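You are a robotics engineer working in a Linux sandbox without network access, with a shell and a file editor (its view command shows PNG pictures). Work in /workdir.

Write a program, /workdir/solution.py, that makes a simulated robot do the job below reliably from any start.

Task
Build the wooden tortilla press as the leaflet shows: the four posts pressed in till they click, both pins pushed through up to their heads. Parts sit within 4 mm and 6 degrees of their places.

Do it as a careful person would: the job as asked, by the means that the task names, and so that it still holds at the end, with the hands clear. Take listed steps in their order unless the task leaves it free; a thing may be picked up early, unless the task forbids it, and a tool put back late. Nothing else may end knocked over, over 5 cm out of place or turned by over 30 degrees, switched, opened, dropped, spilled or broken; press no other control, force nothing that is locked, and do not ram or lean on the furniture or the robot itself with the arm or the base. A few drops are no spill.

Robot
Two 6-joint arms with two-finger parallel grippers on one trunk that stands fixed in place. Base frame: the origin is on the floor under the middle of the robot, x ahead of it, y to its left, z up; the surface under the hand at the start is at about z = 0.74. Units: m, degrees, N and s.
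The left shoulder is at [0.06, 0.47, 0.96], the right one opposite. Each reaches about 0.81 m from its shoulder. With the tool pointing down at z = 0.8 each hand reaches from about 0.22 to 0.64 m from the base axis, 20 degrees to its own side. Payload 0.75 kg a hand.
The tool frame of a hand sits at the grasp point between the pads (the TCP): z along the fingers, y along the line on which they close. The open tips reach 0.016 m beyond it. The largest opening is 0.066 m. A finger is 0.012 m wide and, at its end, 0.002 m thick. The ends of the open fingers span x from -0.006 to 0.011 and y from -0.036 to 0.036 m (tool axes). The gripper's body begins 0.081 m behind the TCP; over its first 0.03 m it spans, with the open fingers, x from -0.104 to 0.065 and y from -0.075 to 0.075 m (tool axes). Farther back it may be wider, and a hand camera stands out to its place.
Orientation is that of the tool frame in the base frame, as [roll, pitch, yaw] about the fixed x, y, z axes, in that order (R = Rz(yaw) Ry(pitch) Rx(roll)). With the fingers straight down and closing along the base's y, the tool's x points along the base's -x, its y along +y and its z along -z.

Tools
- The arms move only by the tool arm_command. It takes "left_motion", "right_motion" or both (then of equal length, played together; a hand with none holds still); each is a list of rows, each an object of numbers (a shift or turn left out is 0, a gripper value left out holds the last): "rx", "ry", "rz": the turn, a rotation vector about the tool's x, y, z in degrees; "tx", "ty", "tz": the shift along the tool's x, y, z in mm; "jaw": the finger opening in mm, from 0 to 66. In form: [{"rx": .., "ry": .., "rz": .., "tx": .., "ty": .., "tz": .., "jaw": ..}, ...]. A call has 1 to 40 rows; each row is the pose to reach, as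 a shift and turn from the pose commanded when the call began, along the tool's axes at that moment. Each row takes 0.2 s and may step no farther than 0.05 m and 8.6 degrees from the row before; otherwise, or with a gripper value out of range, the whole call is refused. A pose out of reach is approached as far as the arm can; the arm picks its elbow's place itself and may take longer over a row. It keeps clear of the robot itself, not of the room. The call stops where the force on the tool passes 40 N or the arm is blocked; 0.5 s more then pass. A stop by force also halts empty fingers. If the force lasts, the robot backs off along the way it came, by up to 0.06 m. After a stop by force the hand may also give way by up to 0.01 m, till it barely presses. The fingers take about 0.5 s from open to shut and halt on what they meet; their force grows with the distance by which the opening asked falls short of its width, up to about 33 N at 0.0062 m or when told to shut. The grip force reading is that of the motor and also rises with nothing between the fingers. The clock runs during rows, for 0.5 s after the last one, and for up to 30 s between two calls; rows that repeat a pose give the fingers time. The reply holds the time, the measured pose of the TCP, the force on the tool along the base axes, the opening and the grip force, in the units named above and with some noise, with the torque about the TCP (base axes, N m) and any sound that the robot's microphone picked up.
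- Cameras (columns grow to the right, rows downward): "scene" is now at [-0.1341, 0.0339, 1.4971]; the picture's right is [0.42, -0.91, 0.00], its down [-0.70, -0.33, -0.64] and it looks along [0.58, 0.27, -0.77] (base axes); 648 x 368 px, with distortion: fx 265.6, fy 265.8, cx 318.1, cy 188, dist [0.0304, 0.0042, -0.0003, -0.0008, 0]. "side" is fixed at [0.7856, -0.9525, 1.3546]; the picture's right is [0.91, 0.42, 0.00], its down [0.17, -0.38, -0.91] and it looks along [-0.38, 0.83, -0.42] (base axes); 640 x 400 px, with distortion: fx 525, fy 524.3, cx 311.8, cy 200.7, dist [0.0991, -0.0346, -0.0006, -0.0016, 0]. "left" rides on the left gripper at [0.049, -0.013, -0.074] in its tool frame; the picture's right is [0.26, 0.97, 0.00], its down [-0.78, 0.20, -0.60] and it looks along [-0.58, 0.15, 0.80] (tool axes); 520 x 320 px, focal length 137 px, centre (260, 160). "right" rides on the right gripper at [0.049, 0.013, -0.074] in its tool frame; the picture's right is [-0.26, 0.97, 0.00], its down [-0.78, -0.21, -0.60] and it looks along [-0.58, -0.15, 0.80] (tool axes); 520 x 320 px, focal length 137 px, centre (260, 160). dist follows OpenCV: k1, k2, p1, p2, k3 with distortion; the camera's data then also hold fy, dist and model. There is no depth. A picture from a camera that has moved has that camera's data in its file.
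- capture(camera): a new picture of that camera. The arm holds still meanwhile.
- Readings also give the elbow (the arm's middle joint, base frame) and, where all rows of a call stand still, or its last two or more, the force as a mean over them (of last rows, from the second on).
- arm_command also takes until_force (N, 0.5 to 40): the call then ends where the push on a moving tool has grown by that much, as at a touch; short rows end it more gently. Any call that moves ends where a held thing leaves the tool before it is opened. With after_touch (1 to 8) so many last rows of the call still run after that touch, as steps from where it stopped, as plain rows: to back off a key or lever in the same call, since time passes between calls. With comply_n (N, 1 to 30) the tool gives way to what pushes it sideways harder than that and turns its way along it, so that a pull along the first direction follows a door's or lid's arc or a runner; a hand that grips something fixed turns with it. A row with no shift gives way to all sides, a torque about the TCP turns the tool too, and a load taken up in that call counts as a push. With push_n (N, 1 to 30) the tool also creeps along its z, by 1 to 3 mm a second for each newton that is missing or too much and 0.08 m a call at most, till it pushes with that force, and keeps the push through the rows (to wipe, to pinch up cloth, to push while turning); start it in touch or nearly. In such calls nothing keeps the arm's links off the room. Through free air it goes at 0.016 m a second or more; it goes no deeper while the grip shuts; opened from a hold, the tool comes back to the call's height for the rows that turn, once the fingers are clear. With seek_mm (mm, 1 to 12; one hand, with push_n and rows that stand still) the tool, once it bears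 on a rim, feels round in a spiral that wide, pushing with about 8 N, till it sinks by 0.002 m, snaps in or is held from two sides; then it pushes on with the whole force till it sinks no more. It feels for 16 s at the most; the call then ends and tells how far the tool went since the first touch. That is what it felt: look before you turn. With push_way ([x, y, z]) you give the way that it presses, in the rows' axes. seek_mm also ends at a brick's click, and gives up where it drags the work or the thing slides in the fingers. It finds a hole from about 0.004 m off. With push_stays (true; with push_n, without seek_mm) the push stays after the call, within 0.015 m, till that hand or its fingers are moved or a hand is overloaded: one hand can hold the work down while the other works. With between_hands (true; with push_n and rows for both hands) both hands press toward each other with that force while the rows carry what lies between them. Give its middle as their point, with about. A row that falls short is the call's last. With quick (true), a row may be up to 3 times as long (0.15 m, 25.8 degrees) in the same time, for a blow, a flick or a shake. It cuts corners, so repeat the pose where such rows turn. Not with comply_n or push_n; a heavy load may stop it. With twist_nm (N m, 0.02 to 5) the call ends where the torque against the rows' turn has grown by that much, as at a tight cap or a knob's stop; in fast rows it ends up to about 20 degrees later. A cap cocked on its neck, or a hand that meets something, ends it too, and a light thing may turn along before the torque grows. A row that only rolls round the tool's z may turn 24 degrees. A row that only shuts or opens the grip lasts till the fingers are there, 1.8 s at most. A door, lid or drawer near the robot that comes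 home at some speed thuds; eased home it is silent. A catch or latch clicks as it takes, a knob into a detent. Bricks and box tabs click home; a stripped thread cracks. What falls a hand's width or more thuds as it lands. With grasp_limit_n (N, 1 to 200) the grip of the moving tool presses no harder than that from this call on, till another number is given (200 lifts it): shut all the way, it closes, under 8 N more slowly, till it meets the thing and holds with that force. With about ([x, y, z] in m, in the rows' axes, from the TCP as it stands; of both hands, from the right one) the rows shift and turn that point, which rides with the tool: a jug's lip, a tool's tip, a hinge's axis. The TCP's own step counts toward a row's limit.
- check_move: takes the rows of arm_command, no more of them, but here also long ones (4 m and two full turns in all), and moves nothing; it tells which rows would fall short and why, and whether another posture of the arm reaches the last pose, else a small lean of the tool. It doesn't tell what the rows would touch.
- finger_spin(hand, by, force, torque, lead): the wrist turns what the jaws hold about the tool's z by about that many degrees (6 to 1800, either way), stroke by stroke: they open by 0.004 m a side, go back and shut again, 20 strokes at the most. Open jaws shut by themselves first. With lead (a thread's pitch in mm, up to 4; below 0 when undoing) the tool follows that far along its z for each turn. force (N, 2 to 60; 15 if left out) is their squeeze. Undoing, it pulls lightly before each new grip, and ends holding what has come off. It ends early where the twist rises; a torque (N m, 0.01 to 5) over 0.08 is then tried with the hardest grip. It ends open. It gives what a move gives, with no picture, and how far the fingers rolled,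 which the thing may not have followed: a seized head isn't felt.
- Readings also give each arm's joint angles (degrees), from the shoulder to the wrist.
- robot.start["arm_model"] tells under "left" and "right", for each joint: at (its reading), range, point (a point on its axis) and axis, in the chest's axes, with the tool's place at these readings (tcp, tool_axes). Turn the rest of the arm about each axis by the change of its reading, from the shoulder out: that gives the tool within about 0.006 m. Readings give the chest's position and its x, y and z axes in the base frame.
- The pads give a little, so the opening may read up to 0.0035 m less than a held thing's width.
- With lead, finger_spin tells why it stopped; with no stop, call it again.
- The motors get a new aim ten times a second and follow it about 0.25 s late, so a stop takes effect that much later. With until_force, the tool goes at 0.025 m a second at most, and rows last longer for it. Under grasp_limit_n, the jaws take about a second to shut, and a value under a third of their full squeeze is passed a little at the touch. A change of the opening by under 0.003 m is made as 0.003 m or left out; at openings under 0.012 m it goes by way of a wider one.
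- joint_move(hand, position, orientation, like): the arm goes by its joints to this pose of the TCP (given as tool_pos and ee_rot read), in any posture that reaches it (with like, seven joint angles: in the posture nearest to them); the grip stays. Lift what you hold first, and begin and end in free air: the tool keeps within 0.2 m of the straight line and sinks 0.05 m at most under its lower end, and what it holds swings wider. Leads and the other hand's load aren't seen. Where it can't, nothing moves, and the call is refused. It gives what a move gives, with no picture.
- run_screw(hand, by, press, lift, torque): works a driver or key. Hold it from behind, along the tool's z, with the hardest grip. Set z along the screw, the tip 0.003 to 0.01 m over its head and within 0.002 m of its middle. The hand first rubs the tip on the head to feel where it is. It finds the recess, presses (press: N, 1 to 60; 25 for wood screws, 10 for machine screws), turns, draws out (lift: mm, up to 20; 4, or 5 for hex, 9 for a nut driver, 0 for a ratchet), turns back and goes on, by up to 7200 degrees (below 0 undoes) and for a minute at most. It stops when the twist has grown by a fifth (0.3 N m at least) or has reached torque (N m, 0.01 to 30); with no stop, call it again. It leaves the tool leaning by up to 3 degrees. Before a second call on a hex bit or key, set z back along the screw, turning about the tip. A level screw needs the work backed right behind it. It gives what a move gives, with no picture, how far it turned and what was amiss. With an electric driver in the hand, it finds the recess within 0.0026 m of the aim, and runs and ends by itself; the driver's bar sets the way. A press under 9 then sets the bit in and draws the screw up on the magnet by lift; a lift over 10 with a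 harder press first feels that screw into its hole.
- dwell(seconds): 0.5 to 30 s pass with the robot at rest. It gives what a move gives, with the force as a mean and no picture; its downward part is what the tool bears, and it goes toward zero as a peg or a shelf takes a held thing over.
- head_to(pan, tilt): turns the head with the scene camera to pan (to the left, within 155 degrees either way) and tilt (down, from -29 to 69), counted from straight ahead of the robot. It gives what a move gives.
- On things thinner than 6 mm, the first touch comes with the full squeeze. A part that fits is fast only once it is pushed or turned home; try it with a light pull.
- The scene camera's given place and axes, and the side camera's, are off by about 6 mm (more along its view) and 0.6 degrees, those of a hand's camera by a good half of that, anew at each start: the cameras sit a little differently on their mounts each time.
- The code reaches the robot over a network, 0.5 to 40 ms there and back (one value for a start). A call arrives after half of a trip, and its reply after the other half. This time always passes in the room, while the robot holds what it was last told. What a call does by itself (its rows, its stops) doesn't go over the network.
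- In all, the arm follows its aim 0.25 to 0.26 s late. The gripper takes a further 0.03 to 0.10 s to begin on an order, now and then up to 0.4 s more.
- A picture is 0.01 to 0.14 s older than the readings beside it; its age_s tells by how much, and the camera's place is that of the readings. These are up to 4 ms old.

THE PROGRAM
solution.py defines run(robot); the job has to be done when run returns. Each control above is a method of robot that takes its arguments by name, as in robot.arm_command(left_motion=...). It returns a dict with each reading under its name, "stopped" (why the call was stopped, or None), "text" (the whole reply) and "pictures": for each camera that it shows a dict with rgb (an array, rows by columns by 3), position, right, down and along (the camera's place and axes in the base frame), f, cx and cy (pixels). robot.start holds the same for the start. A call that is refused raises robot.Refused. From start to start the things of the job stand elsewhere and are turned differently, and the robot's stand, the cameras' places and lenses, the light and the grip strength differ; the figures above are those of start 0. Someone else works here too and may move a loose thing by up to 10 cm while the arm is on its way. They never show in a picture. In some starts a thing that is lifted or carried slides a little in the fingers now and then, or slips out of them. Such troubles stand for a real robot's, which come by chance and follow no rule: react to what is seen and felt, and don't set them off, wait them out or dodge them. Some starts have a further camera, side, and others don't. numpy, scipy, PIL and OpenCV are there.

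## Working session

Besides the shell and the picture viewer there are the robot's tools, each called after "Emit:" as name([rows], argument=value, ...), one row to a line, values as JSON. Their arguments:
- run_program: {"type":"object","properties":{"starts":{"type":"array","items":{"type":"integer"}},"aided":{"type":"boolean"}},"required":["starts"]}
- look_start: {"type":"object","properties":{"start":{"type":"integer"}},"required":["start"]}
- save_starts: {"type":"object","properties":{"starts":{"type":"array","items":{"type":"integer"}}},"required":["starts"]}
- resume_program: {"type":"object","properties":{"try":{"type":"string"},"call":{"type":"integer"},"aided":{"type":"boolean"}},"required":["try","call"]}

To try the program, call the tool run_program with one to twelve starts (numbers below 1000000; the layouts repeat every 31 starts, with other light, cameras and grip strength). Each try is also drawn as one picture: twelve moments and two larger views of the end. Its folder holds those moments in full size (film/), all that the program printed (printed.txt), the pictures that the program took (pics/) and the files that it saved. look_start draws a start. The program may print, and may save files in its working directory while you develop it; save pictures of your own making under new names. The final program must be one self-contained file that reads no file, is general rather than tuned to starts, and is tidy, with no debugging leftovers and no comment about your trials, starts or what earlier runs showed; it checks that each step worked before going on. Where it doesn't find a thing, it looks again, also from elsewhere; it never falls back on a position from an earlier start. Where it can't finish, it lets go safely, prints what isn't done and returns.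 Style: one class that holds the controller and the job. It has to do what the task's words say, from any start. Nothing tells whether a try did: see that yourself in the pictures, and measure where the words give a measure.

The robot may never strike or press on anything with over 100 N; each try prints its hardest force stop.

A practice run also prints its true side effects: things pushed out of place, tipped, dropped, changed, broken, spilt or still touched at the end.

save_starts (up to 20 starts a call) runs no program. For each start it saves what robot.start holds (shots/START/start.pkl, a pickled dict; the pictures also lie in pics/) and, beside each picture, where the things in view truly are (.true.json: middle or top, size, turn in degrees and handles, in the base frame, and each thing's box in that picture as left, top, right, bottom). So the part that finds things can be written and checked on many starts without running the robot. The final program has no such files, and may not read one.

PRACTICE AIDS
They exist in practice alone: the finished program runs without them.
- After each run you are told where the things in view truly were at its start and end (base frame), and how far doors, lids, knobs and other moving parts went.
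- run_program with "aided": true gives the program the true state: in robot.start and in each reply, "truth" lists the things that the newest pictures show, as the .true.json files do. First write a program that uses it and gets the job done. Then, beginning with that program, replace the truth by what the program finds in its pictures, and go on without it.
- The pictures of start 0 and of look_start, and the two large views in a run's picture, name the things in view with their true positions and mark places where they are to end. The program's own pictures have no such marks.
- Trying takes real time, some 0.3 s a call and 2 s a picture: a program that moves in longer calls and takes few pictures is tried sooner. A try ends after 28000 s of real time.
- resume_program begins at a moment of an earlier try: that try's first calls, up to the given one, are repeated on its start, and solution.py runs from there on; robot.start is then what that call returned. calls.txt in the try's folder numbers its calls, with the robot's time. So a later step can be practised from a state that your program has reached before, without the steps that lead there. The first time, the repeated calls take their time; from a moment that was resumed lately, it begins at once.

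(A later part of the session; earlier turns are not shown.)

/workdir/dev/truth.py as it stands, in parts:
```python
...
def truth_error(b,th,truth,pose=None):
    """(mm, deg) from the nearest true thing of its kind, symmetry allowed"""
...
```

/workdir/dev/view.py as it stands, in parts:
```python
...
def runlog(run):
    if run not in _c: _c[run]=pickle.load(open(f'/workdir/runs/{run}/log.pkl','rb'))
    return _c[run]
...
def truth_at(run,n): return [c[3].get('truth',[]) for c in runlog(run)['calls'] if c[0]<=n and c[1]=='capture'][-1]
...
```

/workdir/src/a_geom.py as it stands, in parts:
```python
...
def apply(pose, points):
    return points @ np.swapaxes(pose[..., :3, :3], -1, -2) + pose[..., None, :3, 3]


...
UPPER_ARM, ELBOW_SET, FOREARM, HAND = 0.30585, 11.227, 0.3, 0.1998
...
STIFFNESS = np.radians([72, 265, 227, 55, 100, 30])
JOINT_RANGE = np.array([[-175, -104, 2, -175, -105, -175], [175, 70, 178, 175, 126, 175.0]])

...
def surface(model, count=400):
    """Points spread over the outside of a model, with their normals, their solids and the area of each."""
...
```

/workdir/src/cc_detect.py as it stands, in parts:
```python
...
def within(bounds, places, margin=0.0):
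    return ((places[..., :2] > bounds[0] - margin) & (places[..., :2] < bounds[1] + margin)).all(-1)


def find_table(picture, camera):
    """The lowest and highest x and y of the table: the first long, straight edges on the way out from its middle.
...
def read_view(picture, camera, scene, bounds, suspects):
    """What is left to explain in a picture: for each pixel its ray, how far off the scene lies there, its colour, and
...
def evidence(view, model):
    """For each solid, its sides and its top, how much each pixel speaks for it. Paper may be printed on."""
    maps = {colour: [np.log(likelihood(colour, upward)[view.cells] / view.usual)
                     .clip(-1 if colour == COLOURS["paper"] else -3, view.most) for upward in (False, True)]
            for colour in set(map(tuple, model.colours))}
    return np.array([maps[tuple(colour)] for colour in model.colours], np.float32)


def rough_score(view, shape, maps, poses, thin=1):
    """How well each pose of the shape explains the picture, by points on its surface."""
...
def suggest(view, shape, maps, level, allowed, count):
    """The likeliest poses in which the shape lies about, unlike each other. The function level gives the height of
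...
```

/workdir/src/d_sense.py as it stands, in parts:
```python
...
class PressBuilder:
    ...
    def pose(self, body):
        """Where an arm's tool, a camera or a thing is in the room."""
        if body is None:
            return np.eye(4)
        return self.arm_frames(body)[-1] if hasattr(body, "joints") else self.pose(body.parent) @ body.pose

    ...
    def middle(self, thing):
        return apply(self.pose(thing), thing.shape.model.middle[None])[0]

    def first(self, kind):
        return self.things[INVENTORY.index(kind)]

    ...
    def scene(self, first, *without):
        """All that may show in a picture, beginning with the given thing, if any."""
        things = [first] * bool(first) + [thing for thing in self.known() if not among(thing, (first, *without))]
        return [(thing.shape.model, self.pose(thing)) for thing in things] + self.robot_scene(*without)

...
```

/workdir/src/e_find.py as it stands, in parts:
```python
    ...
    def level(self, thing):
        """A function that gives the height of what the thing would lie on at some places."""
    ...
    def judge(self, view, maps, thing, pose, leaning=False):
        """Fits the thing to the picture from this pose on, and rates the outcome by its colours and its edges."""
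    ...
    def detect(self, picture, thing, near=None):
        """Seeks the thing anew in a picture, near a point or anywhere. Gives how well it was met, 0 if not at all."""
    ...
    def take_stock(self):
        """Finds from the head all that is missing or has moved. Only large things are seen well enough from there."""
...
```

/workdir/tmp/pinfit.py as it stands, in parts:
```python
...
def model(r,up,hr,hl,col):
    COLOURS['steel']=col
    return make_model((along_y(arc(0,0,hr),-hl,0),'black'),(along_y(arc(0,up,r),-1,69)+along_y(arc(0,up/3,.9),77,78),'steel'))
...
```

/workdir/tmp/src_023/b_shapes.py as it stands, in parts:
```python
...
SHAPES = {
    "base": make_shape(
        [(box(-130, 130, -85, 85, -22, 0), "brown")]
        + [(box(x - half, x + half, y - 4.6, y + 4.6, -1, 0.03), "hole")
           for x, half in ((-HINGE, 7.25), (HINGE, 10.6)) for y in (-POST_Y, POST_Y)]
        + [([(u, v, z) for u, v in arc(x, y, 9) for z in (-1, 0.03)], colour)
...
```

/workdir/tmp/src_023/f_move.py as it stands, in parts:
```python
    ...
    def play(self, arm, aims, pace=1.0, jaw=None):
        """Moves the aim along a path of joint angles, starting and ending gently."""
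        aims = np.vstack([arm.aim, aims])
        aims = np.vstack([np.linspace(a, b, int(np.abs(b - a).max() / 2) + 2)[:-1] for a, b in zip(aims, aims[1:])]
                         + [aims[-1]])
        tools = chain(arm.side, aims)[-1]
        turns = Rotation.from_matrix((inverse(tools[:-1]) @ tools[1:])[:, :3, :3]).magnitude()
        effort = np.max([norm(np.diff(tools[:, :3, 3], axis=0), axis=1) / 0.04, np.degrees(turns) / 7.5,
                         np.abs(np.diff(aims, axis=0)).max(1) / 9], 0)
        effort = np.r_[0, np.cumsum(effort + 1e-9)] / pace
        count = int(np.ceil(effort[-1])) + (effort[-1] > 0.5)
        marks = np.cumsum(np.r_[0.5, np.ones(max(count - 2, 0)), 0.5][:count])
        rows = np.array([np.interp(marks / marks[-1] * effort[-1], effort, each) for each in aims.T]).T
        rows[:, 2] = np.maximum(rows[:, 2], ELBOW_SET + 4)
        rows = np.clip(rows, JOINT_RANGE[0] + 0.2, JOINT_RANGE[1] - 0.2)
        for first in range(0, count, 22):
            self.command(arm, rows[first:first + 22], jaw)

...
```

View /workdir/tmp/m.png

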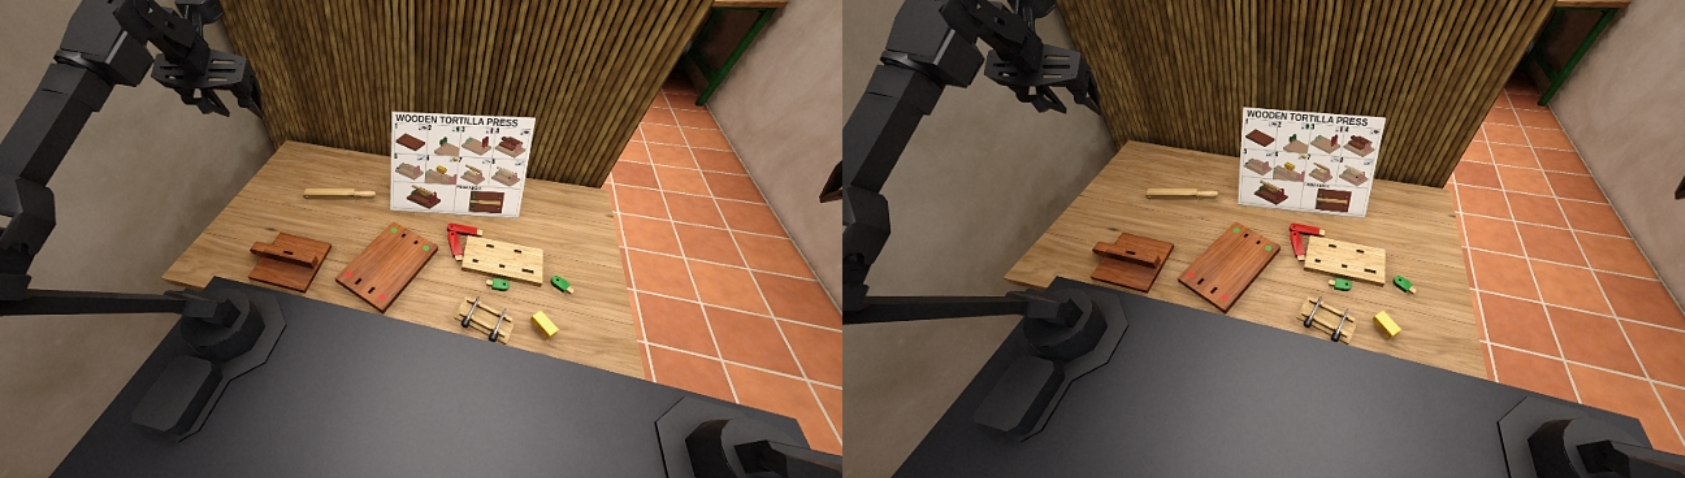

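```bash
cd /workdir && cat > tmp/ed3.py <<'E'
from dev.sub import *
sub("JOINT_RANGE = np.array([[-175, -104, 2, -175","JOINT_RANGE = np.array([[-175, -104, 15, -175")
sub('''        aims = np.vstack([arm.aim, aims])
''','''        aims = np.vstack([arm.aim, np.clip(aims, JOINT_RANGE[0] + 0.2, JOINT_RANGE[1] - 0.2)])
''')
sub('''        rows[:, 2] = np.maximum(rows[:, 2], ELBOW_SET + 4)
        rows = np.clip(rows, JOINT_RANGE[0] + 0.2, JOINT_RANGE[1] - 0.2)
''','')
E
sed -n 158,172p src/a_geom.py; for d in runs/01[7-9]_start* runs/02[0-4]_start*; do [ -f $d/log.txt ] && echo "$(basename $d) $(awk '$1<=4 && /detect/ {s=""; for(i=4;i<=NF;i++){ if($i ~ /^[01]\.[0-9][0-9]$/){printf "%s ", $i; break}}}' $d/log.txt)"; done | awk 'NF>3' | awk '{m=1; for(i=2;i<=NF;i++) if($i<m) m=$i; if(m<0.6) print}'; ls -d runs/01[7-9]_start* runs/02[0-4]_start* | wc -l; cat > tmp/t6.py <<'E'
from dev.view import *
np.set_printoptions(precision=3,suppress=True,linewidth=200)
b,p,f=at('024_start102',4);b.table=find_table(p,b.pose(p['camera']))
for k in('base','plate'): b.first(k).sure=b.detect(p,b.first(k))>.6
t=b.first('leaflet')
view=read_view(p,b.pose(p['camera']),b.scene(None,t),b.table,[]);maps=evidence(view,t.shape.model)
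P=suggest(view,t.shape,maps,b.level(t),lambda pl,m:within(b.table,pl,m+.03),8)
for q in P:
    r=b.judge(view,maps,t,q);print(apply(q,t.shape.model.middle[None])[0],np.degrees(np.arctan2(q[1,0],q[0,0])).round(),rough_score(view,t.shape,maps,q[None]),r.score,getattr(r,'share',0))
b3=top('024_start102',87);q=b3.pose(b3.first('leaflet'));print('true',apply(q,t.shape.model.middle[None])[0],np.degrees(np.arctan2(q[1,0],q[0,0])).round(),rough_score(view,t.shape,maps,q[None]),b.judge(view,maps,t,q).score)
E
./py tmp/t6.py
```

```text
def in_range(joints):
    return (joints > JOINT_RANGE[0]).all() and (joints < JOINT_RANGE[1]).all()


def strain(joints):
    """How awkward a posture is: grows near the joints' stops and near straight joints, infinite beyond."""
    room = np.minimum(joints - JOINT_RANGE[0], JOINT_RANGE[1] - joints)
    room = np.concatenate([(room - [3, 1.5, 3, 5, 4, 5]) / [10, 5, 10, 20, 12, 15],
                           (joints[..., 2:3] - ELBOW_SET - 13) / 22, (np.abs(joints[..., 4:5]) - 10) / 20], -1)
    cost = (2 * np.clip(1 - room, 0, 1) ** 2).sum(-1) + (joints[..., 3] / 110) ** 2 + 0.3 * (joints[..., 4] < 0)
    return np.where((room > 0).all(-1), cost, np.inf)


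017_start8 0.98 0.81 0.99 0.95 0.90 0.89 0.88 0.87 0.56 0.82 0.86 
018_start10 0.96 0.89 1.00 0.93 0.96 0.82 0.97 0.68 0.49 0.79 0.82 
018_start17 0.94 0.89 1.00 0.96 0.85 0.73 0.74 0.48 0.60 0.81 0.84 
018_start18 0.92 0.89 0.97 0.98 0.86 0.82 0.81 0.71 0.71 0.84 0.00 
018_start2 0.90 0.91 0.90 0.99 0.92 0.71 0.84 0.84 0.59 0.85 0.87 
019_start10 0.96 0.90 1.00 0.94 0.94 0.91 0.90 0.84 0.53 0.79 0.82 
020_start55 0.91 0.79 0.91 0.98 0.89 0.88 0.80 0.00 0.59 0.81 0.84 
023_start67 0.97 0.80 1.00 0.93 0.87 0.92 0.76 0.92 0.40 0.76 0.81 
023_start80 0.92 0.89 1.00 0.95 0.91 0.85 0.60 0.53 0.85 0.76 0.85 
024_start102 0.99 0.89 0.36 0.00 0.00 0.00 0.92 0.74 0.84 0.00 0.00 
024_start113 0.94 0.88 1.00 0.95 0.84 0.92 0.75 0.87 0.58 0.79 0.84 
66
[0.696 0.08  0.873] -121.0 [5752.941] 1083.297485728846 0.34288074795393986
[0.585 0.094 0.873] 88.0 [5597.538] 1275.6543908358178 0.3513084249259446
[0.7   0.138 0.873] -34.0 [5047.059] 580.8232293020739 0.2408187620749016
[0.645 0.016 0.873] -59.0 [4377.178] 843.6299919675922 0.2692086001956679
[0.524 0.07  0.873] -53.0 [4200.012] 504.3183286403912 0.2776929399505263
[0.678 0.236 0.873] -102.0 [3897.68] 1064.1804319346916 0.5379790674918207
[0.792 0.064 0.873] -82.0 [3355.405] 700.3332220514247 0.33546884129104154
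[0.538 0.218 0.873] 98.0 [3300.284] 547.4298777746055 0.36446500852849845
true [0.725 0.069 0.874] -85.0 [3757.63] 6328.680729258729
```

```bash
cd /workdir && grep -n "^def surface" -A18 src/*.py | cut -d- -f3- ; ./py - <<'E'
from dev.view import *
for k,s in SHAPES.items(): print(k,len(s.surface.points),np.sqrt(np.mean(s.surface.area))*1e3,s.model.radius)
for d in sorted(glob.glob('/workdir/runs/02[34]_start*')):
    run=d.split('/')[-1];L=runlog(run);b=top(run,max(L['tops']));q=b.pose(b.first('leaflet'));print(b.middle(b.first('leaflet')).round(2)*100,np.degrees(np.arctan2(q[1,0],q[0,0])).round(),end='; ')
    import dev.view;dev.view._c.clear()
E
```

```text
src/a_geom.py:228:def surface(model, count=400):
    """Points spread over the outside of a model, with their normals, their solids and the area of each."""
    faces, normals = (np.vstack([getattr(solid, name) for solid in model.solids]) for name in ("faces", "normals"))
    owners = np.concatenate([[i] * len(solid.faces) for i, solid in enumerate(model.solids)])
    areas = np.cumsum(norm(np.cross(faces[:, 1] - faces[:, 0], faces[:, 2] - faces[:, 0]), axis=1) / 2)
    index = np.searchsorted(areas, (np.arange(count) + 0.5) / count * areas[-1])
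    points = np.einsum("nk,nkc->nc", np.random.default_rng(0).dirichlet(np.ones(3), count), faces[index])
    beyond = model.planes[..., :3] @ (points + 1e-5 * normals[index]).T + model.planes[..., 3:]
    outside = (beyond.max(1) > 0).all(0)
    return Record(points=points[outside], normals=normals[index][outside], solids=owners[index][outside],
                  area=areas[-1] / count)


def make_blocks(*bounds):
    """What a thing takes up: boxes, each as its pose and half sizes."""
    return [(shift(np.reshape(b, (3, 2)).mean(1) * MM), np.diff(np.reshape(b, (3, 2))).ravel() * MM / 2)
            for b in bounds]


base 392 16.663731326935753 0.15571233164075352
plate 372 15.368352208945243 0.1337471428666796
short post 353 3.8355858021458276 0.031933876996067985
tall post 372 5.127350041261343 0.056512144712442126
block 373 4.692946835411628 0.037247692881573216
lever 381 8.011469248469632 0.1239112585683803
pin 389 2.8948594471066866 0.04774476891053093
board 382 13.131964057215509 0.12569924512502054
rest 338 9.16045850380864 0.07877816956492453
leaflet 400 25.335927551329544 0.25909891933391
[70. 18. 88.] -87.0; [73.  6. 87.] -92.0; [71. 17. 88.] -92.0; [74.  8. 88.] -90.0; [72. 13. 88.] -85.0; [71.  7. 88.] -86.0; [71.  4. 88.] -84.0; [78. 28. 88.] -89.0; [70. 37. 88.] -85.0; [73. 18. 88.] -94.0; [70. 29. 88.] -86.0; [69. -0. 88.] -91.0; [68.  4. 88.] -89.0; [72.  7. 88.] -85.0; [71. 13. 88.] -87.0; [71. 13. 88.] -81.0; [71. 33. 88.] -92.0; [71.  6. 88.] -90.0; [75. 16. 88.] -84.0; [76.  7. 88.] -83.0; [76. 25. 88.] -88.0; [66. 20. 87.] -96.0; [65.  3. 88.] -96.0; [72. -3. 87.] -94.0; 
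```

```bash
cd /workdir && cat >> tmp/ed3.py <<'E'
sub("(room - [3, 1.5, 3, 5, 4, 5]) / [10, 5, 10, 20, 12, 15]","(room - [3, 1.5, 3, 5, 4, 5]) / [10, 5, 10, 20, 12, 15]")
sub("def surface(model, count=400):","def surface(model):")
sub("    index = np.searchsorted(areas,","    count = max(400, int(areas[-1] / 0.014 ** 2))\n    index = np.searchsorted(areas,")
E
./py tmp/ed3.py; ./mkdev; cat > dev/stock.py <<'E'
from dev.view import *
import dev.view,time
bad=0
runs=sorted(d.split('/')[-1] for d in glob.glob('/workdir/runs/02[034]_start*')+glob.glob('/workdir/runs/019_start*') if os.path.exists(d+'/log.pkl'))
for run in runs[int(sys.argv[1])::2]:
    L=runlog(run)
    if 4 not in L['snaps']: continue
    try: b,p,f=at(run,4)
    except Exception as e: print(run,'skip',e);continue
    b.overview=lambda:p;out=[];D=b.detect
    def det(pic,t,near=None):
        r=D(pic,t,near);e=truth_error(b,t,truth_at(run,4))[0] if r else 0
        if r<.6 or 25<e<900: out.append('%s %.2f %.0fmm'%(t.kind,r,e))
        return r
    b.detect=det;t=time.time();b.take_stock();print(run,'%.0fs'%(time.time()-t),out,flush=True);dev.view._c.clear()
E
(timeout 560 ./py dev/stock.py 0 > tmp/s0.txt 2>&1 & timeout 560 ./py dev/stock.py 1 > tmp/s1.txt 2>&1; wait); cat tmp/s0.txt tmp/s1.txt | sort
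```

```text
019_start10 19s ['block 0.55 11mm']
019_start11 19s ['short post 0.74 26mm']
019_start12 15s []
019_start13 15s []
019_start17 13s []
019_start2 14s []
019_start20 16s []
019_start21 15s []
019_start3 16s []
019_start4 15s []
019_start6 15s []
019_start9 16s []
020_start38 17s []
020_start45 17s []
020_start46 15s []
020_start47 15s ['block 0.56 20mm']
020_start53 17s []
020_start54 14s []
020_start55 16s ['short post 0.00 0mm', 'block 0.57 11mm']
020_start56 16s []
020_start57 16s []
020_start58 16s []
020_start60 16s []
020_start61 15s []
023_start62 15s []
023_start63 15s []
023_start67 16s ['block 0.52 12mm']
023_start68 16s []
023_start70 15s []
023_start72 15s []
023_start78 16s ['plate 0.54 22mm']
023_start80 14s []
023_start81 14s []
023_start84 15s []
023_start89 14s []
023_start90 13s ['block 0.57 10mm']
024_start100 16s []
024_start102 15s []
024_start104 16s []
024_start105 15s []
024_start106 15s []
024_start107 15s []
024_start108 17s []
024_start110 15s []
024_start113 17s ['block 0.55 26mm']
024_start95 14s []
024_start96 14s []
024_start97 17s []
```

```bash
cd /workdir; ls; wc -l src/*.py solution.py
```

```text
dev
mk
mkdev
pics
py
runs
shots
solution.py
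src
start0
tmp
   278 src/a_geom.py
   223 src/b_shapes.py
    30 src/bb_steps.py
   206 src/c_vision.py
   184 src/cc_detect.py
   287 src/d_sense.py
   211 src/e_find.py
   187 src/f_move.py
   138 src/g_plan.py
   174 src/h_hands.py
   127 src/hh_drag.py
   297 src/i_fit.py
   103 src/j_job.py
  2614 solution.py
  5059 total
```

```bash
cd /workdir; cat mk mkdev; cat dev/e6.py; cat tmp/resume.txt; cat dev/rep.sh; ./mk && ./py dev/lint.py solution.py -l | grep -v 'unused local'; wc solution.py
```

```text
#!/bin/bash
# ./mk [dev files...] : builds solution.py
cd /workdir; cat $(ls src/*.py | LC_ALL=C sort) "$@" > solution.py
#!/bin/bash
cd /workdir; ./mk dev/truth.py dev/snap.py dev/log.py ${1:-dev/e6.py}

trace(PressBuilder,'pick','hand_over','approach','enter','press','lower','slide','regrip','set_down','recover','locate','confirm','take_stock','calibrate','finish','release','withdraw','nudge','show','spot')
timed(PressBuilder,'plan_drag','onward','plan_pick','plan_handover','detect','study','inspect','set_down')
def run(robot):
    b=resumed(robot)
    try:
        if b and b.robot.first:
            try: b.recover()
            except Setback as e: b.say('SETBACK in first recover',e)
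        b=b or Dev(robot);b.build();b.say('END',[s.name for s in b.left_to_do()])
    except Exception: b.say('CRASH',traceback.format_exc());print('CRASH')
    b.dump()
020_start58 234
#!/bin/bash
# dev/rep.sh RUN : short report of a batch
for d in runs/$1_start*; do echo "== $d $(grep -E ' END' $d/log.txt) drags $(grep -cE '^ *[0-9]+ +[0-9]+ drag' $d/log.txt) regrips $(grep -c ' regrip ' $d/log.txt | head -1)"; grep -E "SETBACK|CRASH|INJECT|!!" $d/log.txt | grep -v "snap" | cut -c1-170; done
self attrs undefined set()
methods unused set()
fields unused set()
  2445  16049 134576 solution.py
```

```bash
cd /workdir; cat src/i_fit.py src/j_job.py
```

```text
    # ------------------------------------------------------------ fitting

    def target(self, job, back, aside=np.zeros(3)):
        """The tool's pose at which the held part is so far back from its place, and so far aside."""
        step = job.step
        return (self.pose(self.host(step)) @ shift(aside - step.way * back) @ step.place @ job.like
                @ inverse(job.part.pose))

    def offset(self, step, part):
        """Where the part's lead is from its place, in the host's axes."""
        lead = part.shape.lead[None]
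        return (apply(self.relative(part, self.host(step))[0], lead) - apply(step.place, lead))[0]

    def likeness(self, step, part):
        """Which of its like poses in its place the part is nearest to, and by how many degrees it is off."""
        likes = part.shape.symmetries
        misses = inverse(step.place @ likes) @ self.relative(part, self.host(step))[0]
        angles = np.degrees(Rotation.from_matrix(misses[:, :3, :3]).magnitude())
        return likes[angles.argmin()], angles.min()

    def remaining(self, job):
        return -self.offset(job.step, job.part) @ job.step.way

    def heading(self, job):
        return self.pose(self.host(job.step))[:3, :3] @ job.step.way

    def align(self, job, back, tolerance, aside=np.zeros(3)):
        lead = apply(job.part.pose, job.part.shape.lead[None])[0]
        self.settle(job.arm, self.target(job, back, aside), tolerance, lead, 5, self.heading(job))

    def advance(self, job, back, force=0.0, aside=np.zeros(3), straight=True):
        """Moves the held part on its way in touch, with a push on top."""
        path = self.line(job.arm, self.target(job, back, aside))
        self.follow(job.arm, path if straight else path[-1:], 0.2 if straight else 0.4, push=force * self.heading(job))
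        if job.step.kind == "pin":
            self.loosen(self.base, self.freedom(self.base, 1.5, 0.7, (0.01, 0.01)))

    def glance(self, job):
        for arm in job.watchers:
            self.look(arm.side, self.host(job.step), job.part)

    def seat(self, job):
        """Takes in that the part is in its hole, both at its lead and at the rim."""
        step, part, back = job.step, job.part, self.remaining(job)
        pose = shift(-back * step.way) @ step.place @ job.like
        axis = step.way @ pose[:3, :3]
        levers = np.vstack([np.cross(np.eye(3), axis) @ adjoint(shift(axis * depth - part.shape.lead))[:3]
                            for depth in (0, step.short + step.rim - back)])
        self.loosen(part, self.freedom(part, 0.5, 0.5))
        self.measure(part, self.host(step), pose, levers.T @ levers / (0.8 * MM) ** 2, np.zeros(6), np.zeros((6, 6)))

    def observe(self, job):
        for arm in job.watchers:
            self.check(arm, self.host(job.step), job.part)

    def new_job(self, arm, step, like):
        return Record(arm=arm, step=step, part=arm.held, like=like, watchers=[arm])

    def approach(self, arm, step):
        """Carries the part before its place. The plate hides the base, so it first stops beside it. Where the hand's
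        own camera is no help, the other hand comes to watch."""
        part, other = arm.held, self.other(arm)
        ways = self.present_ways(arm, step, part)
        job, bend = self.new_job(arm, step, part.shape.symmetries[ways.cost.argmin()]), ways.bend[ways.cost.argmin()]
        if step.kind == "plate":
            stops = np.array([self.target(job, step.hover, Y * side) for side in (-0.11, 0.11)])
            costs = self.reach(arm, stops[:, None])[0] + 10 * norm(stops[:, :3, 3] - self.middle(part), axis=1)
            if np.isfinite(costs.min()):
                self.travel(arm, stops[costs.argmin()], bend)
                self.observe(job)
        self.travel(arm, self.target(job, step.short + step.hover), bend)
        self.observe(job)
        if step.kind == "plate":
            self.align(job, 0.06, 2 * MM)
        if self.blind(arm) and self.spot(other, part, self.host(step)):
            job.watchers.append(other)
        return job

    def feel(self, job, aside):
        """Goes on at the rim, in strokes so short that a part which lands on it does not turn in the fingers. Gives
        whether the lead got past."""
        arm, heading, rim = job.arm, self.heading(job), job.step.short + job.step.rim
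        bent = arm.joints + self.bearing(arm, arm.joints, 6 * heading) - self.bearing(arm, arm.joints, 0 * heading)
        stroke = np.clip((chain(arm.side, bent)[-1] - chain(arm.side, arm.joints)[-1])[:3, 3] @ heading, 3 * MM, 6 * MM)
        self.advance(job, rim - stroke, 0, aside)
        if rim - 6 * MM < (left := self.remaining(job)) < rim - stroke + 4.3 * MM:
            self.advance(job, max(left - stroke, rim - 9 * MM), 1, aside)
        if self.remaining(job) > rim - 3.5 * MM:
            return False
        self.glance(job)
        return self.remaining(job) < rim - 3 * MM

    def enter(self, job):
        """Feeds the part's lead past the rim. Where it lands on the rim it is drawn back, and tried where the hole
        is then likeliest to be."""
        step, rim = job.step, job.step.short + job.step.rim
        spots = combinations(*[np.linspace(-3, 3, 31)] * 2).T @ [np.cross(step.way, X), X]
        catch = np.exp(-(norm(spots[:, None] - spots, axis=2) / 0.7) ** 4)
        chance, drift, spots = (1 + norm(spots, axis=1) ** 2) ** -2.2, np.zeros(3), spots * step.probe
        for _ in range(6 if self.blind(job.arm) and len(job.watchers) + job.arm.mishaps < 2 else 12):
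            aside = spots[(catch @ chance).argmax()] - 0.7 * drift
            self.align(job, rim + 8 * MM, 2.5 * MM, aside)
            self.observe(job)
            self.align(job, rim + 4 * MM, 1.1 * MM, aside)
            if self.feel(job, aside):
                return
            landed = self.offset(step, job.part) * (1 - np.abs(step.way))
            drift = (drift + landed - aside) / 2
            for place, trust in ((landed, 0.75), (aside, 0.3)):
                chance *= 1 - trust * catch[norm(spots - place, axis=1).argmin()]
            self.advance(job, rim + 8 * MM, 0, aside)
            self.loosen(job.part, self.freedom(job.part, 0.3, 1))
        raise Setback(f"the {step.name} does not go in")

    def press(self, job, forces):
        """Pushes the part down, harder and harder, till a post clicks, another part is home or the hand slips."""
        for n, force in enumerate(forces):
            if self.clicked if job.step.clicks else self.remaining(job) < 1 * MM:
                return
            if force > 10 and self.remaining(job) > 5 * MM:
                self.look(job.arm.side, self.host(job.step), job.part)
                if self.remaining(job) > job.step.rim - 3 * MM:
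                    raise Setback(f"the {job.step.name} stands on the rim")
            if n and (self.remaining(job) < -4 * MM or norm(self.offset(job.step, job.part)[:2]) > 5 * MM):
                return
            self.advance(job, 0, force, straight=n == 0)

    def lower(self, job):
        """Sets down a part that lies loose in its place, without any push."""
        for _ in range(3):
            self.align(job, 3 * MM, 0.9 * MM)
            self.observe(job)
            if norm(self.offset(job.step, job.part)[:2]) < 1 * MM:
                break
        self.advance(job, -1.5 * MM)

    def slide(self, job, back):
        """Pushes a pin on in short strokes, for the base would slide away before it. Between the two posts it is
        wiggled where it catches; if it doesn't get into the part that it joins to them, that has to be set anew."""
        wiggles, left = [np.zeros(3), np.zeros(3), Z, -Z, X, -X, 2 * Z, -2 * Z], self.remaining(job)
        while left > back + 0.8 * MM and len(wiggles) > (0 if max(back + 4 * MM, FAR_POST) < left < NEAR_POST else 6):
            self.seat(job)
            goal = left - 12 * MM if left > back + 13 * MM else back - 2.5 * MM
            self.advance(job, goal, 2.5 * (len(wiggles) < 8), wiggles[0] * 1.5 * MM)
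            self.glance(job)
            before, left = left, self.remaining(job)
            if left > max(before - 3 * MM, (before + back) / 2):
                del wiggles[0]
        if not back and len(wiggles) > 6 and -1 * MM < left < FAR_POST:
            self.advance(job, -2.5 * MM, 2.5)
            self.glance(job)
        if job.step.lodged < left < NEAR_POST:
            self.first(job.step.joins).done = False
        if left > job.step.lodged:
            raise Setback(f"the {job.step.name} does not go on")

    def regrip(self, step, part):
        """Takes a part that is in its host but not home, by a grip that can go all the way, and brings it home."""
        shape, like = part.shape, self.likeness(step, part)[0]
        tools, ends = self.pose(part) @ shape.grips, self.pose(self.host(step)) @ step.place @ like @ shape.grips
        runs = np.stack([tools @ shift(0, 0, -0.05), tools, ends, ends @ shift(0, 0, -0.04)], 1)
        tilt, gap = angle_between(tools[:, :3, 2], -Z), np.zeros(len(tools))
        index = np.flatnonzero((tilt < 72) & (shape.widths > 0.01))
        gap[index] = self.room(ends[index, None], shape.widths[index], self.furniture(part))
        cost = shape.weakness + (tilt / step.tilt) ** 2 + self.reluctance(part) + 3 * (1 - gap / 0.005).clip(0) ** 2
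        hold = self.best_hold(part, runs, dict.fromkeys(self.arms, np.where(gap > 0.5 * MM, cost, np.inf)),
                              self.furniture(), slice(0, 4))
        if np.isfinite(hold.cost):
            self.take(part, hold)
            self.job = self.new_job(hold.arm, step, like)
            self.complete(self.job, 0)
        elif step.kind == "pin":
            self.nudge(step, part)
        else:
            raise Setback(f"no hand gets at the {step.name}")

    def nudge(self, step, pin):
        """Pushes a pin that no grip can take home with the shut fingertips, in three strokes."""
        place = step.place @ self.likeness(step, pin)[0]
        tools, ends = self.pose(pin) @ shift(-5 * MM * Y) @ NUDGES, self.pose(self.base) @ place @ NUDGES
        runs = np.stack([tools @ shift(0, 0, -0.045), tools, ends, ends @ shift(0, 0, -0.04)], 1)
        askew = 3 * (NUDGES[:, 1, 2] - 0.3) ** 2 + 2 * NUDGES[:, 1, 0] ** 2
        cost, shut = (angle_between(tools[:, :3, 2], -Z) / 45) ** 2 + askew, np.full(len(runs), -8 * MM)
        options = [(self.rate(arm, runs, cost, shut, self.furniture(pin), slice(0, 4), (4 * MM,)), arm)
                   for arm in self.arms.values()]
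        ways, arm = min(options, key=lambda option: option[0].cost.min())
        i = ways.cost.argmin()
        if not np.isfinite(ways.cost[i]):
            raise Setback(f"no hand gets at the {step.name}")
        self.stand_by(self.other(arm))
        self.travel(arm, runs[i, 0], ways.bend[i], 0.03)
        self.watch(arm, pin)
        start = self.pose(pin) @ shift(-5 * MM * Y) @ NUDGES[i]
        self.glide(arm, start @ shift(0, 0, -0.02), jaw=0)
        self.settle(arm, start, 1.5 * MM)
        pin.sure, left = False, -self.offset(step, pin) @ step.way
        for back in (2 * left / 3, left / 3, -2.5 * MM):
            self.settle(arm, self.pose(self.base) @ place @ shift(-back * Y) @ NUDGES[i], 1.2 * MM, tries=3)
            self.sink(step, pin, max(back, 0))
            self.look(arm.side, self.base)
        self.glide(arm, self.pose(self.base) @ place @ shift(-4 * MM * Y) @ NUDGES[i], 0.3)
        self.glide(arm, self.pose(arm) @ shift(0, 0, -0.04), 0.3)

    def examine(self, step, part):
        """Looks at a part in its host, from elsewhere too if need be. Gives whether it was seen."""
        part.seen, point = 0, apply(self.pose(part), (part.shape.lead + part.shape.centre)[None] / 2)[0]
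        for _ in range(3):
            picture = self.close_up(self.middle(part) if step.kind == "pin" else point, 0.11, part)
            if picture:
                self.loosen(self.base, self.freedom(self.base, 0.5, 0.3, (0.01, 0.01)))
                self.study(picture, (self.host(step), part))
            if part.seen or not picture:
                break
            self.viewpoints.append(self.pose(picture["camera"].parent))
        self.viewpoints.clear()
        return part.seen > 0

    def sits(self, step, part):
        """Whether the part is in its host, if not yet home."""
        offset = self.offset(step, part)
        return (norm(np.cross(offset, step.way)) < (6 * MM if step.slot else 15 * MM)
                and -step.short - step.rim < offset @ step.way < 4 * MM and self.likeness(step, part)[1] < 15)

    def appraise(self, step, part):
        """A released part is done, or has to be gripped again, or counts as loose again."""
        seen = self.examine(step, part)
        if not seen and self.host(step).absent:
            self.doubt_about([self.base])
        if not seen or not self.sits(step, part):
            self.attach(part, None)
            part.step, part.sure = None, False
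            raise Setback(f"the {step.name} has not stayed in its place")
        offset = self.offset(step, part)
        if step.clicks:
            part.done = self.clicked
        elif step.kind == "pin":
            part.done = -offset @ step.way < 1.5 * MM
        else:
            part.done = (norm(np.cross(offset, step.way)) < step.tolerance and -offset @ step.way < 2.5 * MM
                         and self.likeness(step, part)[1] < 3.5)
        part.sure = True

    def complete(self, job, short):
        """Takes a part that has entered its host on to its place, or a pin to so far short of it, and lets it go."""
        if job.step.kind == "pin":
            self.slide(job, short)
        elif job.step.slot:
            self.press(job, (3, 9, 14, 19, 24, 29, 33) if job.step.clicks else (3, 6, 12))
        else:
            self.lower(job)
        self.release(job)

    def insert(self, step):
        """Fetches a part for the step and brings it into its host. Gives that part."""
        job = self.approach(self.fetch(step), step)
        self.job, self.clicked = job, False
        self.enter(job)
        if step.slot:
            self.seat(job)
        self.complete(job, step.short)
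        return job.part

    def carry_out(self, step):
        """Brings the step's part into its host, or from there home, and sees how it sits."""
        part = next((thing for thing in self.things if thing.step is step), None)
        if part:
            for arm in self.arms.values():
                if arm.held:
                    self.set_down(arm)
            if part.sure:
                self.regrip(step, part)
        else:
            part = self.insert(step)
        if not part.done:
            self.appraise(step, part)

    def release(self, job):
        """Leaves the part in its host. One in a slot is in line with it, however it has shifted in the fingers."""
        step, part, back = job.step, job.part, max(self.remaining(job), 0)
        self.job, part.step, part.sure = None, step, False
        self.let_go(job.arm, self.host(step))
        if step.clicks and self.clicked:
            self.put(part, self.base, step.place, spread(0.2, 0.2))
            part.done = part.sure = True
            self.look(job.arm.side, self.base, part)
        elif step.kind == "pin":
            self.sink(step, part, back)
        elif step.slot:
            self.put(part, self.host(step), shift(-back * step.way) @ step.place @ job.like, spread((1, 1, 2), 2))

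    def sink(self, step, pin, back):
        """Takes in that a pin lies free in its hole, so far from home. It droops while its centre is outside."""
        droop, pivot = 0.11 / max(step.short + step.rim - back, 0.02), shift(0, back + POST_HALF * MM, 0)
        tilt = turn(X, droop * (back > pin.shape.centre[1] - 4 * MM))
        self.put(pin, self.base, step.place @ shift(0, POST_HALF * MM, 0) @ tilt @ inverse(pivot),
                 adjoint(pivot) @ spread((0.4, 2.5, 0.4), (droop / 3, 0.1, droop / 3)) @ adjoint(pivot).T)

    # ------------------------------------------------------------ the job

    def wake(self):
        for side, arm in self.arms.items():
            self.calibrate_mount(dict(self.robot.start["pictures"][side], camera=self.cameras[side]), arm)
            self.swing(arm, PARKED)
        self.note(self.robot.head_to(pan=14, tilt=50))
        self.take_stock()

    def withdraw(self, arm):
        """Takes a hand out of whatever it is in: an empty one backwards, a full one upwards."""
        self.relax(arm)
        if not arm.held:
            self.set_jaw(arm, arm.opening + 0.012)
        if self.path_room(arm, [arm.joints, arm.joints], arm.opening)[0][0] < 0.03:
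            tool = self.pose(arm)
            try:
                self.glide(arm, shift(0, 0, 0.05) @ tool if arm.held else tool @ shift(0, 0, -0.05), 0.3)
            except Setback:
                self.follow(arm, [self.raised(arm, arm.joints, 0.05)], 0.3)
        if arm.stopped:
            self.swing(arm, arm.joints + arm.lag)

    def recover(self):
        """After a setback: frees both hands and lays down a part that sits badly in the fingers."""
        job, self.job = self.job, None
        for arm in self.arms.values():
            if arm.held and arm.stopped:
                self.set_jaw(arm, 0)
        if job and job.arm.held:
            if job.part.step or self.clicked or self.remaining(job) < job.step.lodged:
                self.release(job)
            else:
                self.advance(job, job.step.short + job.step.hover)
        for arm in sorted(self.arms.values(), key=lambda arm: bool(arm.held)):
            self.withdraw(arm)
        for arm in self.arms.values():
            if arm.held:
                arm.mishaps += 1
                if arm.mishaps > 1 or not arm.held.sure:
                    self.set_down(arm)
                elif self.blind(arm):
                    self.show(arm)
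        if any(not thing.sure or thing.missed > 2 for thing in self.things if thing.kind in FIXTURES):
            self.take_stock()
        if not self.base.sure:
            self.locate(self.base)

    def review(self, last):
        """The pins hold it all together: one that has come back out since it was pushed home is not done."""
        for pin in self.things:
            if pin.kind == "pin" and pin.step is not last and self.examine(pin.step, pin):
                pin.done = -self.offset(pin.step, pin) @ pin.step.way < 2.5 * MM

    def left_to_do(self):
        return [step for step in STEPS if not any(thing.step is step and thing.done for thing in self.things)]

    def attempt(self, step, troubled):
        """One go at a step; after the last one comes a review. Gives the setback, if there is one."""
        try:
            if any(arm.aim is None for arm in self.arms.values()):
                self.wake()
            if troubled:
                self.recover()
            for arm in self.arms.values():
                if not arm.calibrated:
                    self.calibrate(arm)
            self.carry_out(step)
            if not self.left_to_do():
                self.review(step)
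        except TROUBLES as setback:
            return setback
        return None

    def finish(self):
        """Leaves nothing in the hands and takes them clear."""
        for arm in self.arms.values():
            for _ in range(3):
                try:
                    self.withdraw(arm)
                    if arm.held:
                        self.set_down(arm)
                    self.park(arm)
                    break
                except TROUBLES:
                    continue

    def build(self):
        goes, setback = dict.fromkeys((step.name for step in STEPS), 0), None
        while (steps := self.left_to_do()) and goes[steps[0].name] < PATIENCE:
            goes[steps[0].name] += 1
            setback = self.attempt(steps[0], setback)
        self.finish()
        if steps:
            reason = setback or f"the {steps[0].name} does not go home"
            print(f"Not done: {', '.join(step.name for step in steps)}. Last setback: {reason}.")
        else:
            print("The tortilla press is built.")


def run(robot):
    PressBuilder(robot).build()
```

```bash
cd /workdir; : > tmp/resume.txt; ./mkdev; rm -rf tmp/src_025; cp -r src tmp/src_025; df -h /workdir | tail -1; du -sh runs
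```

```text
/dev/vda        252G  6.0G   76G   8% /
4.2G	runs
```

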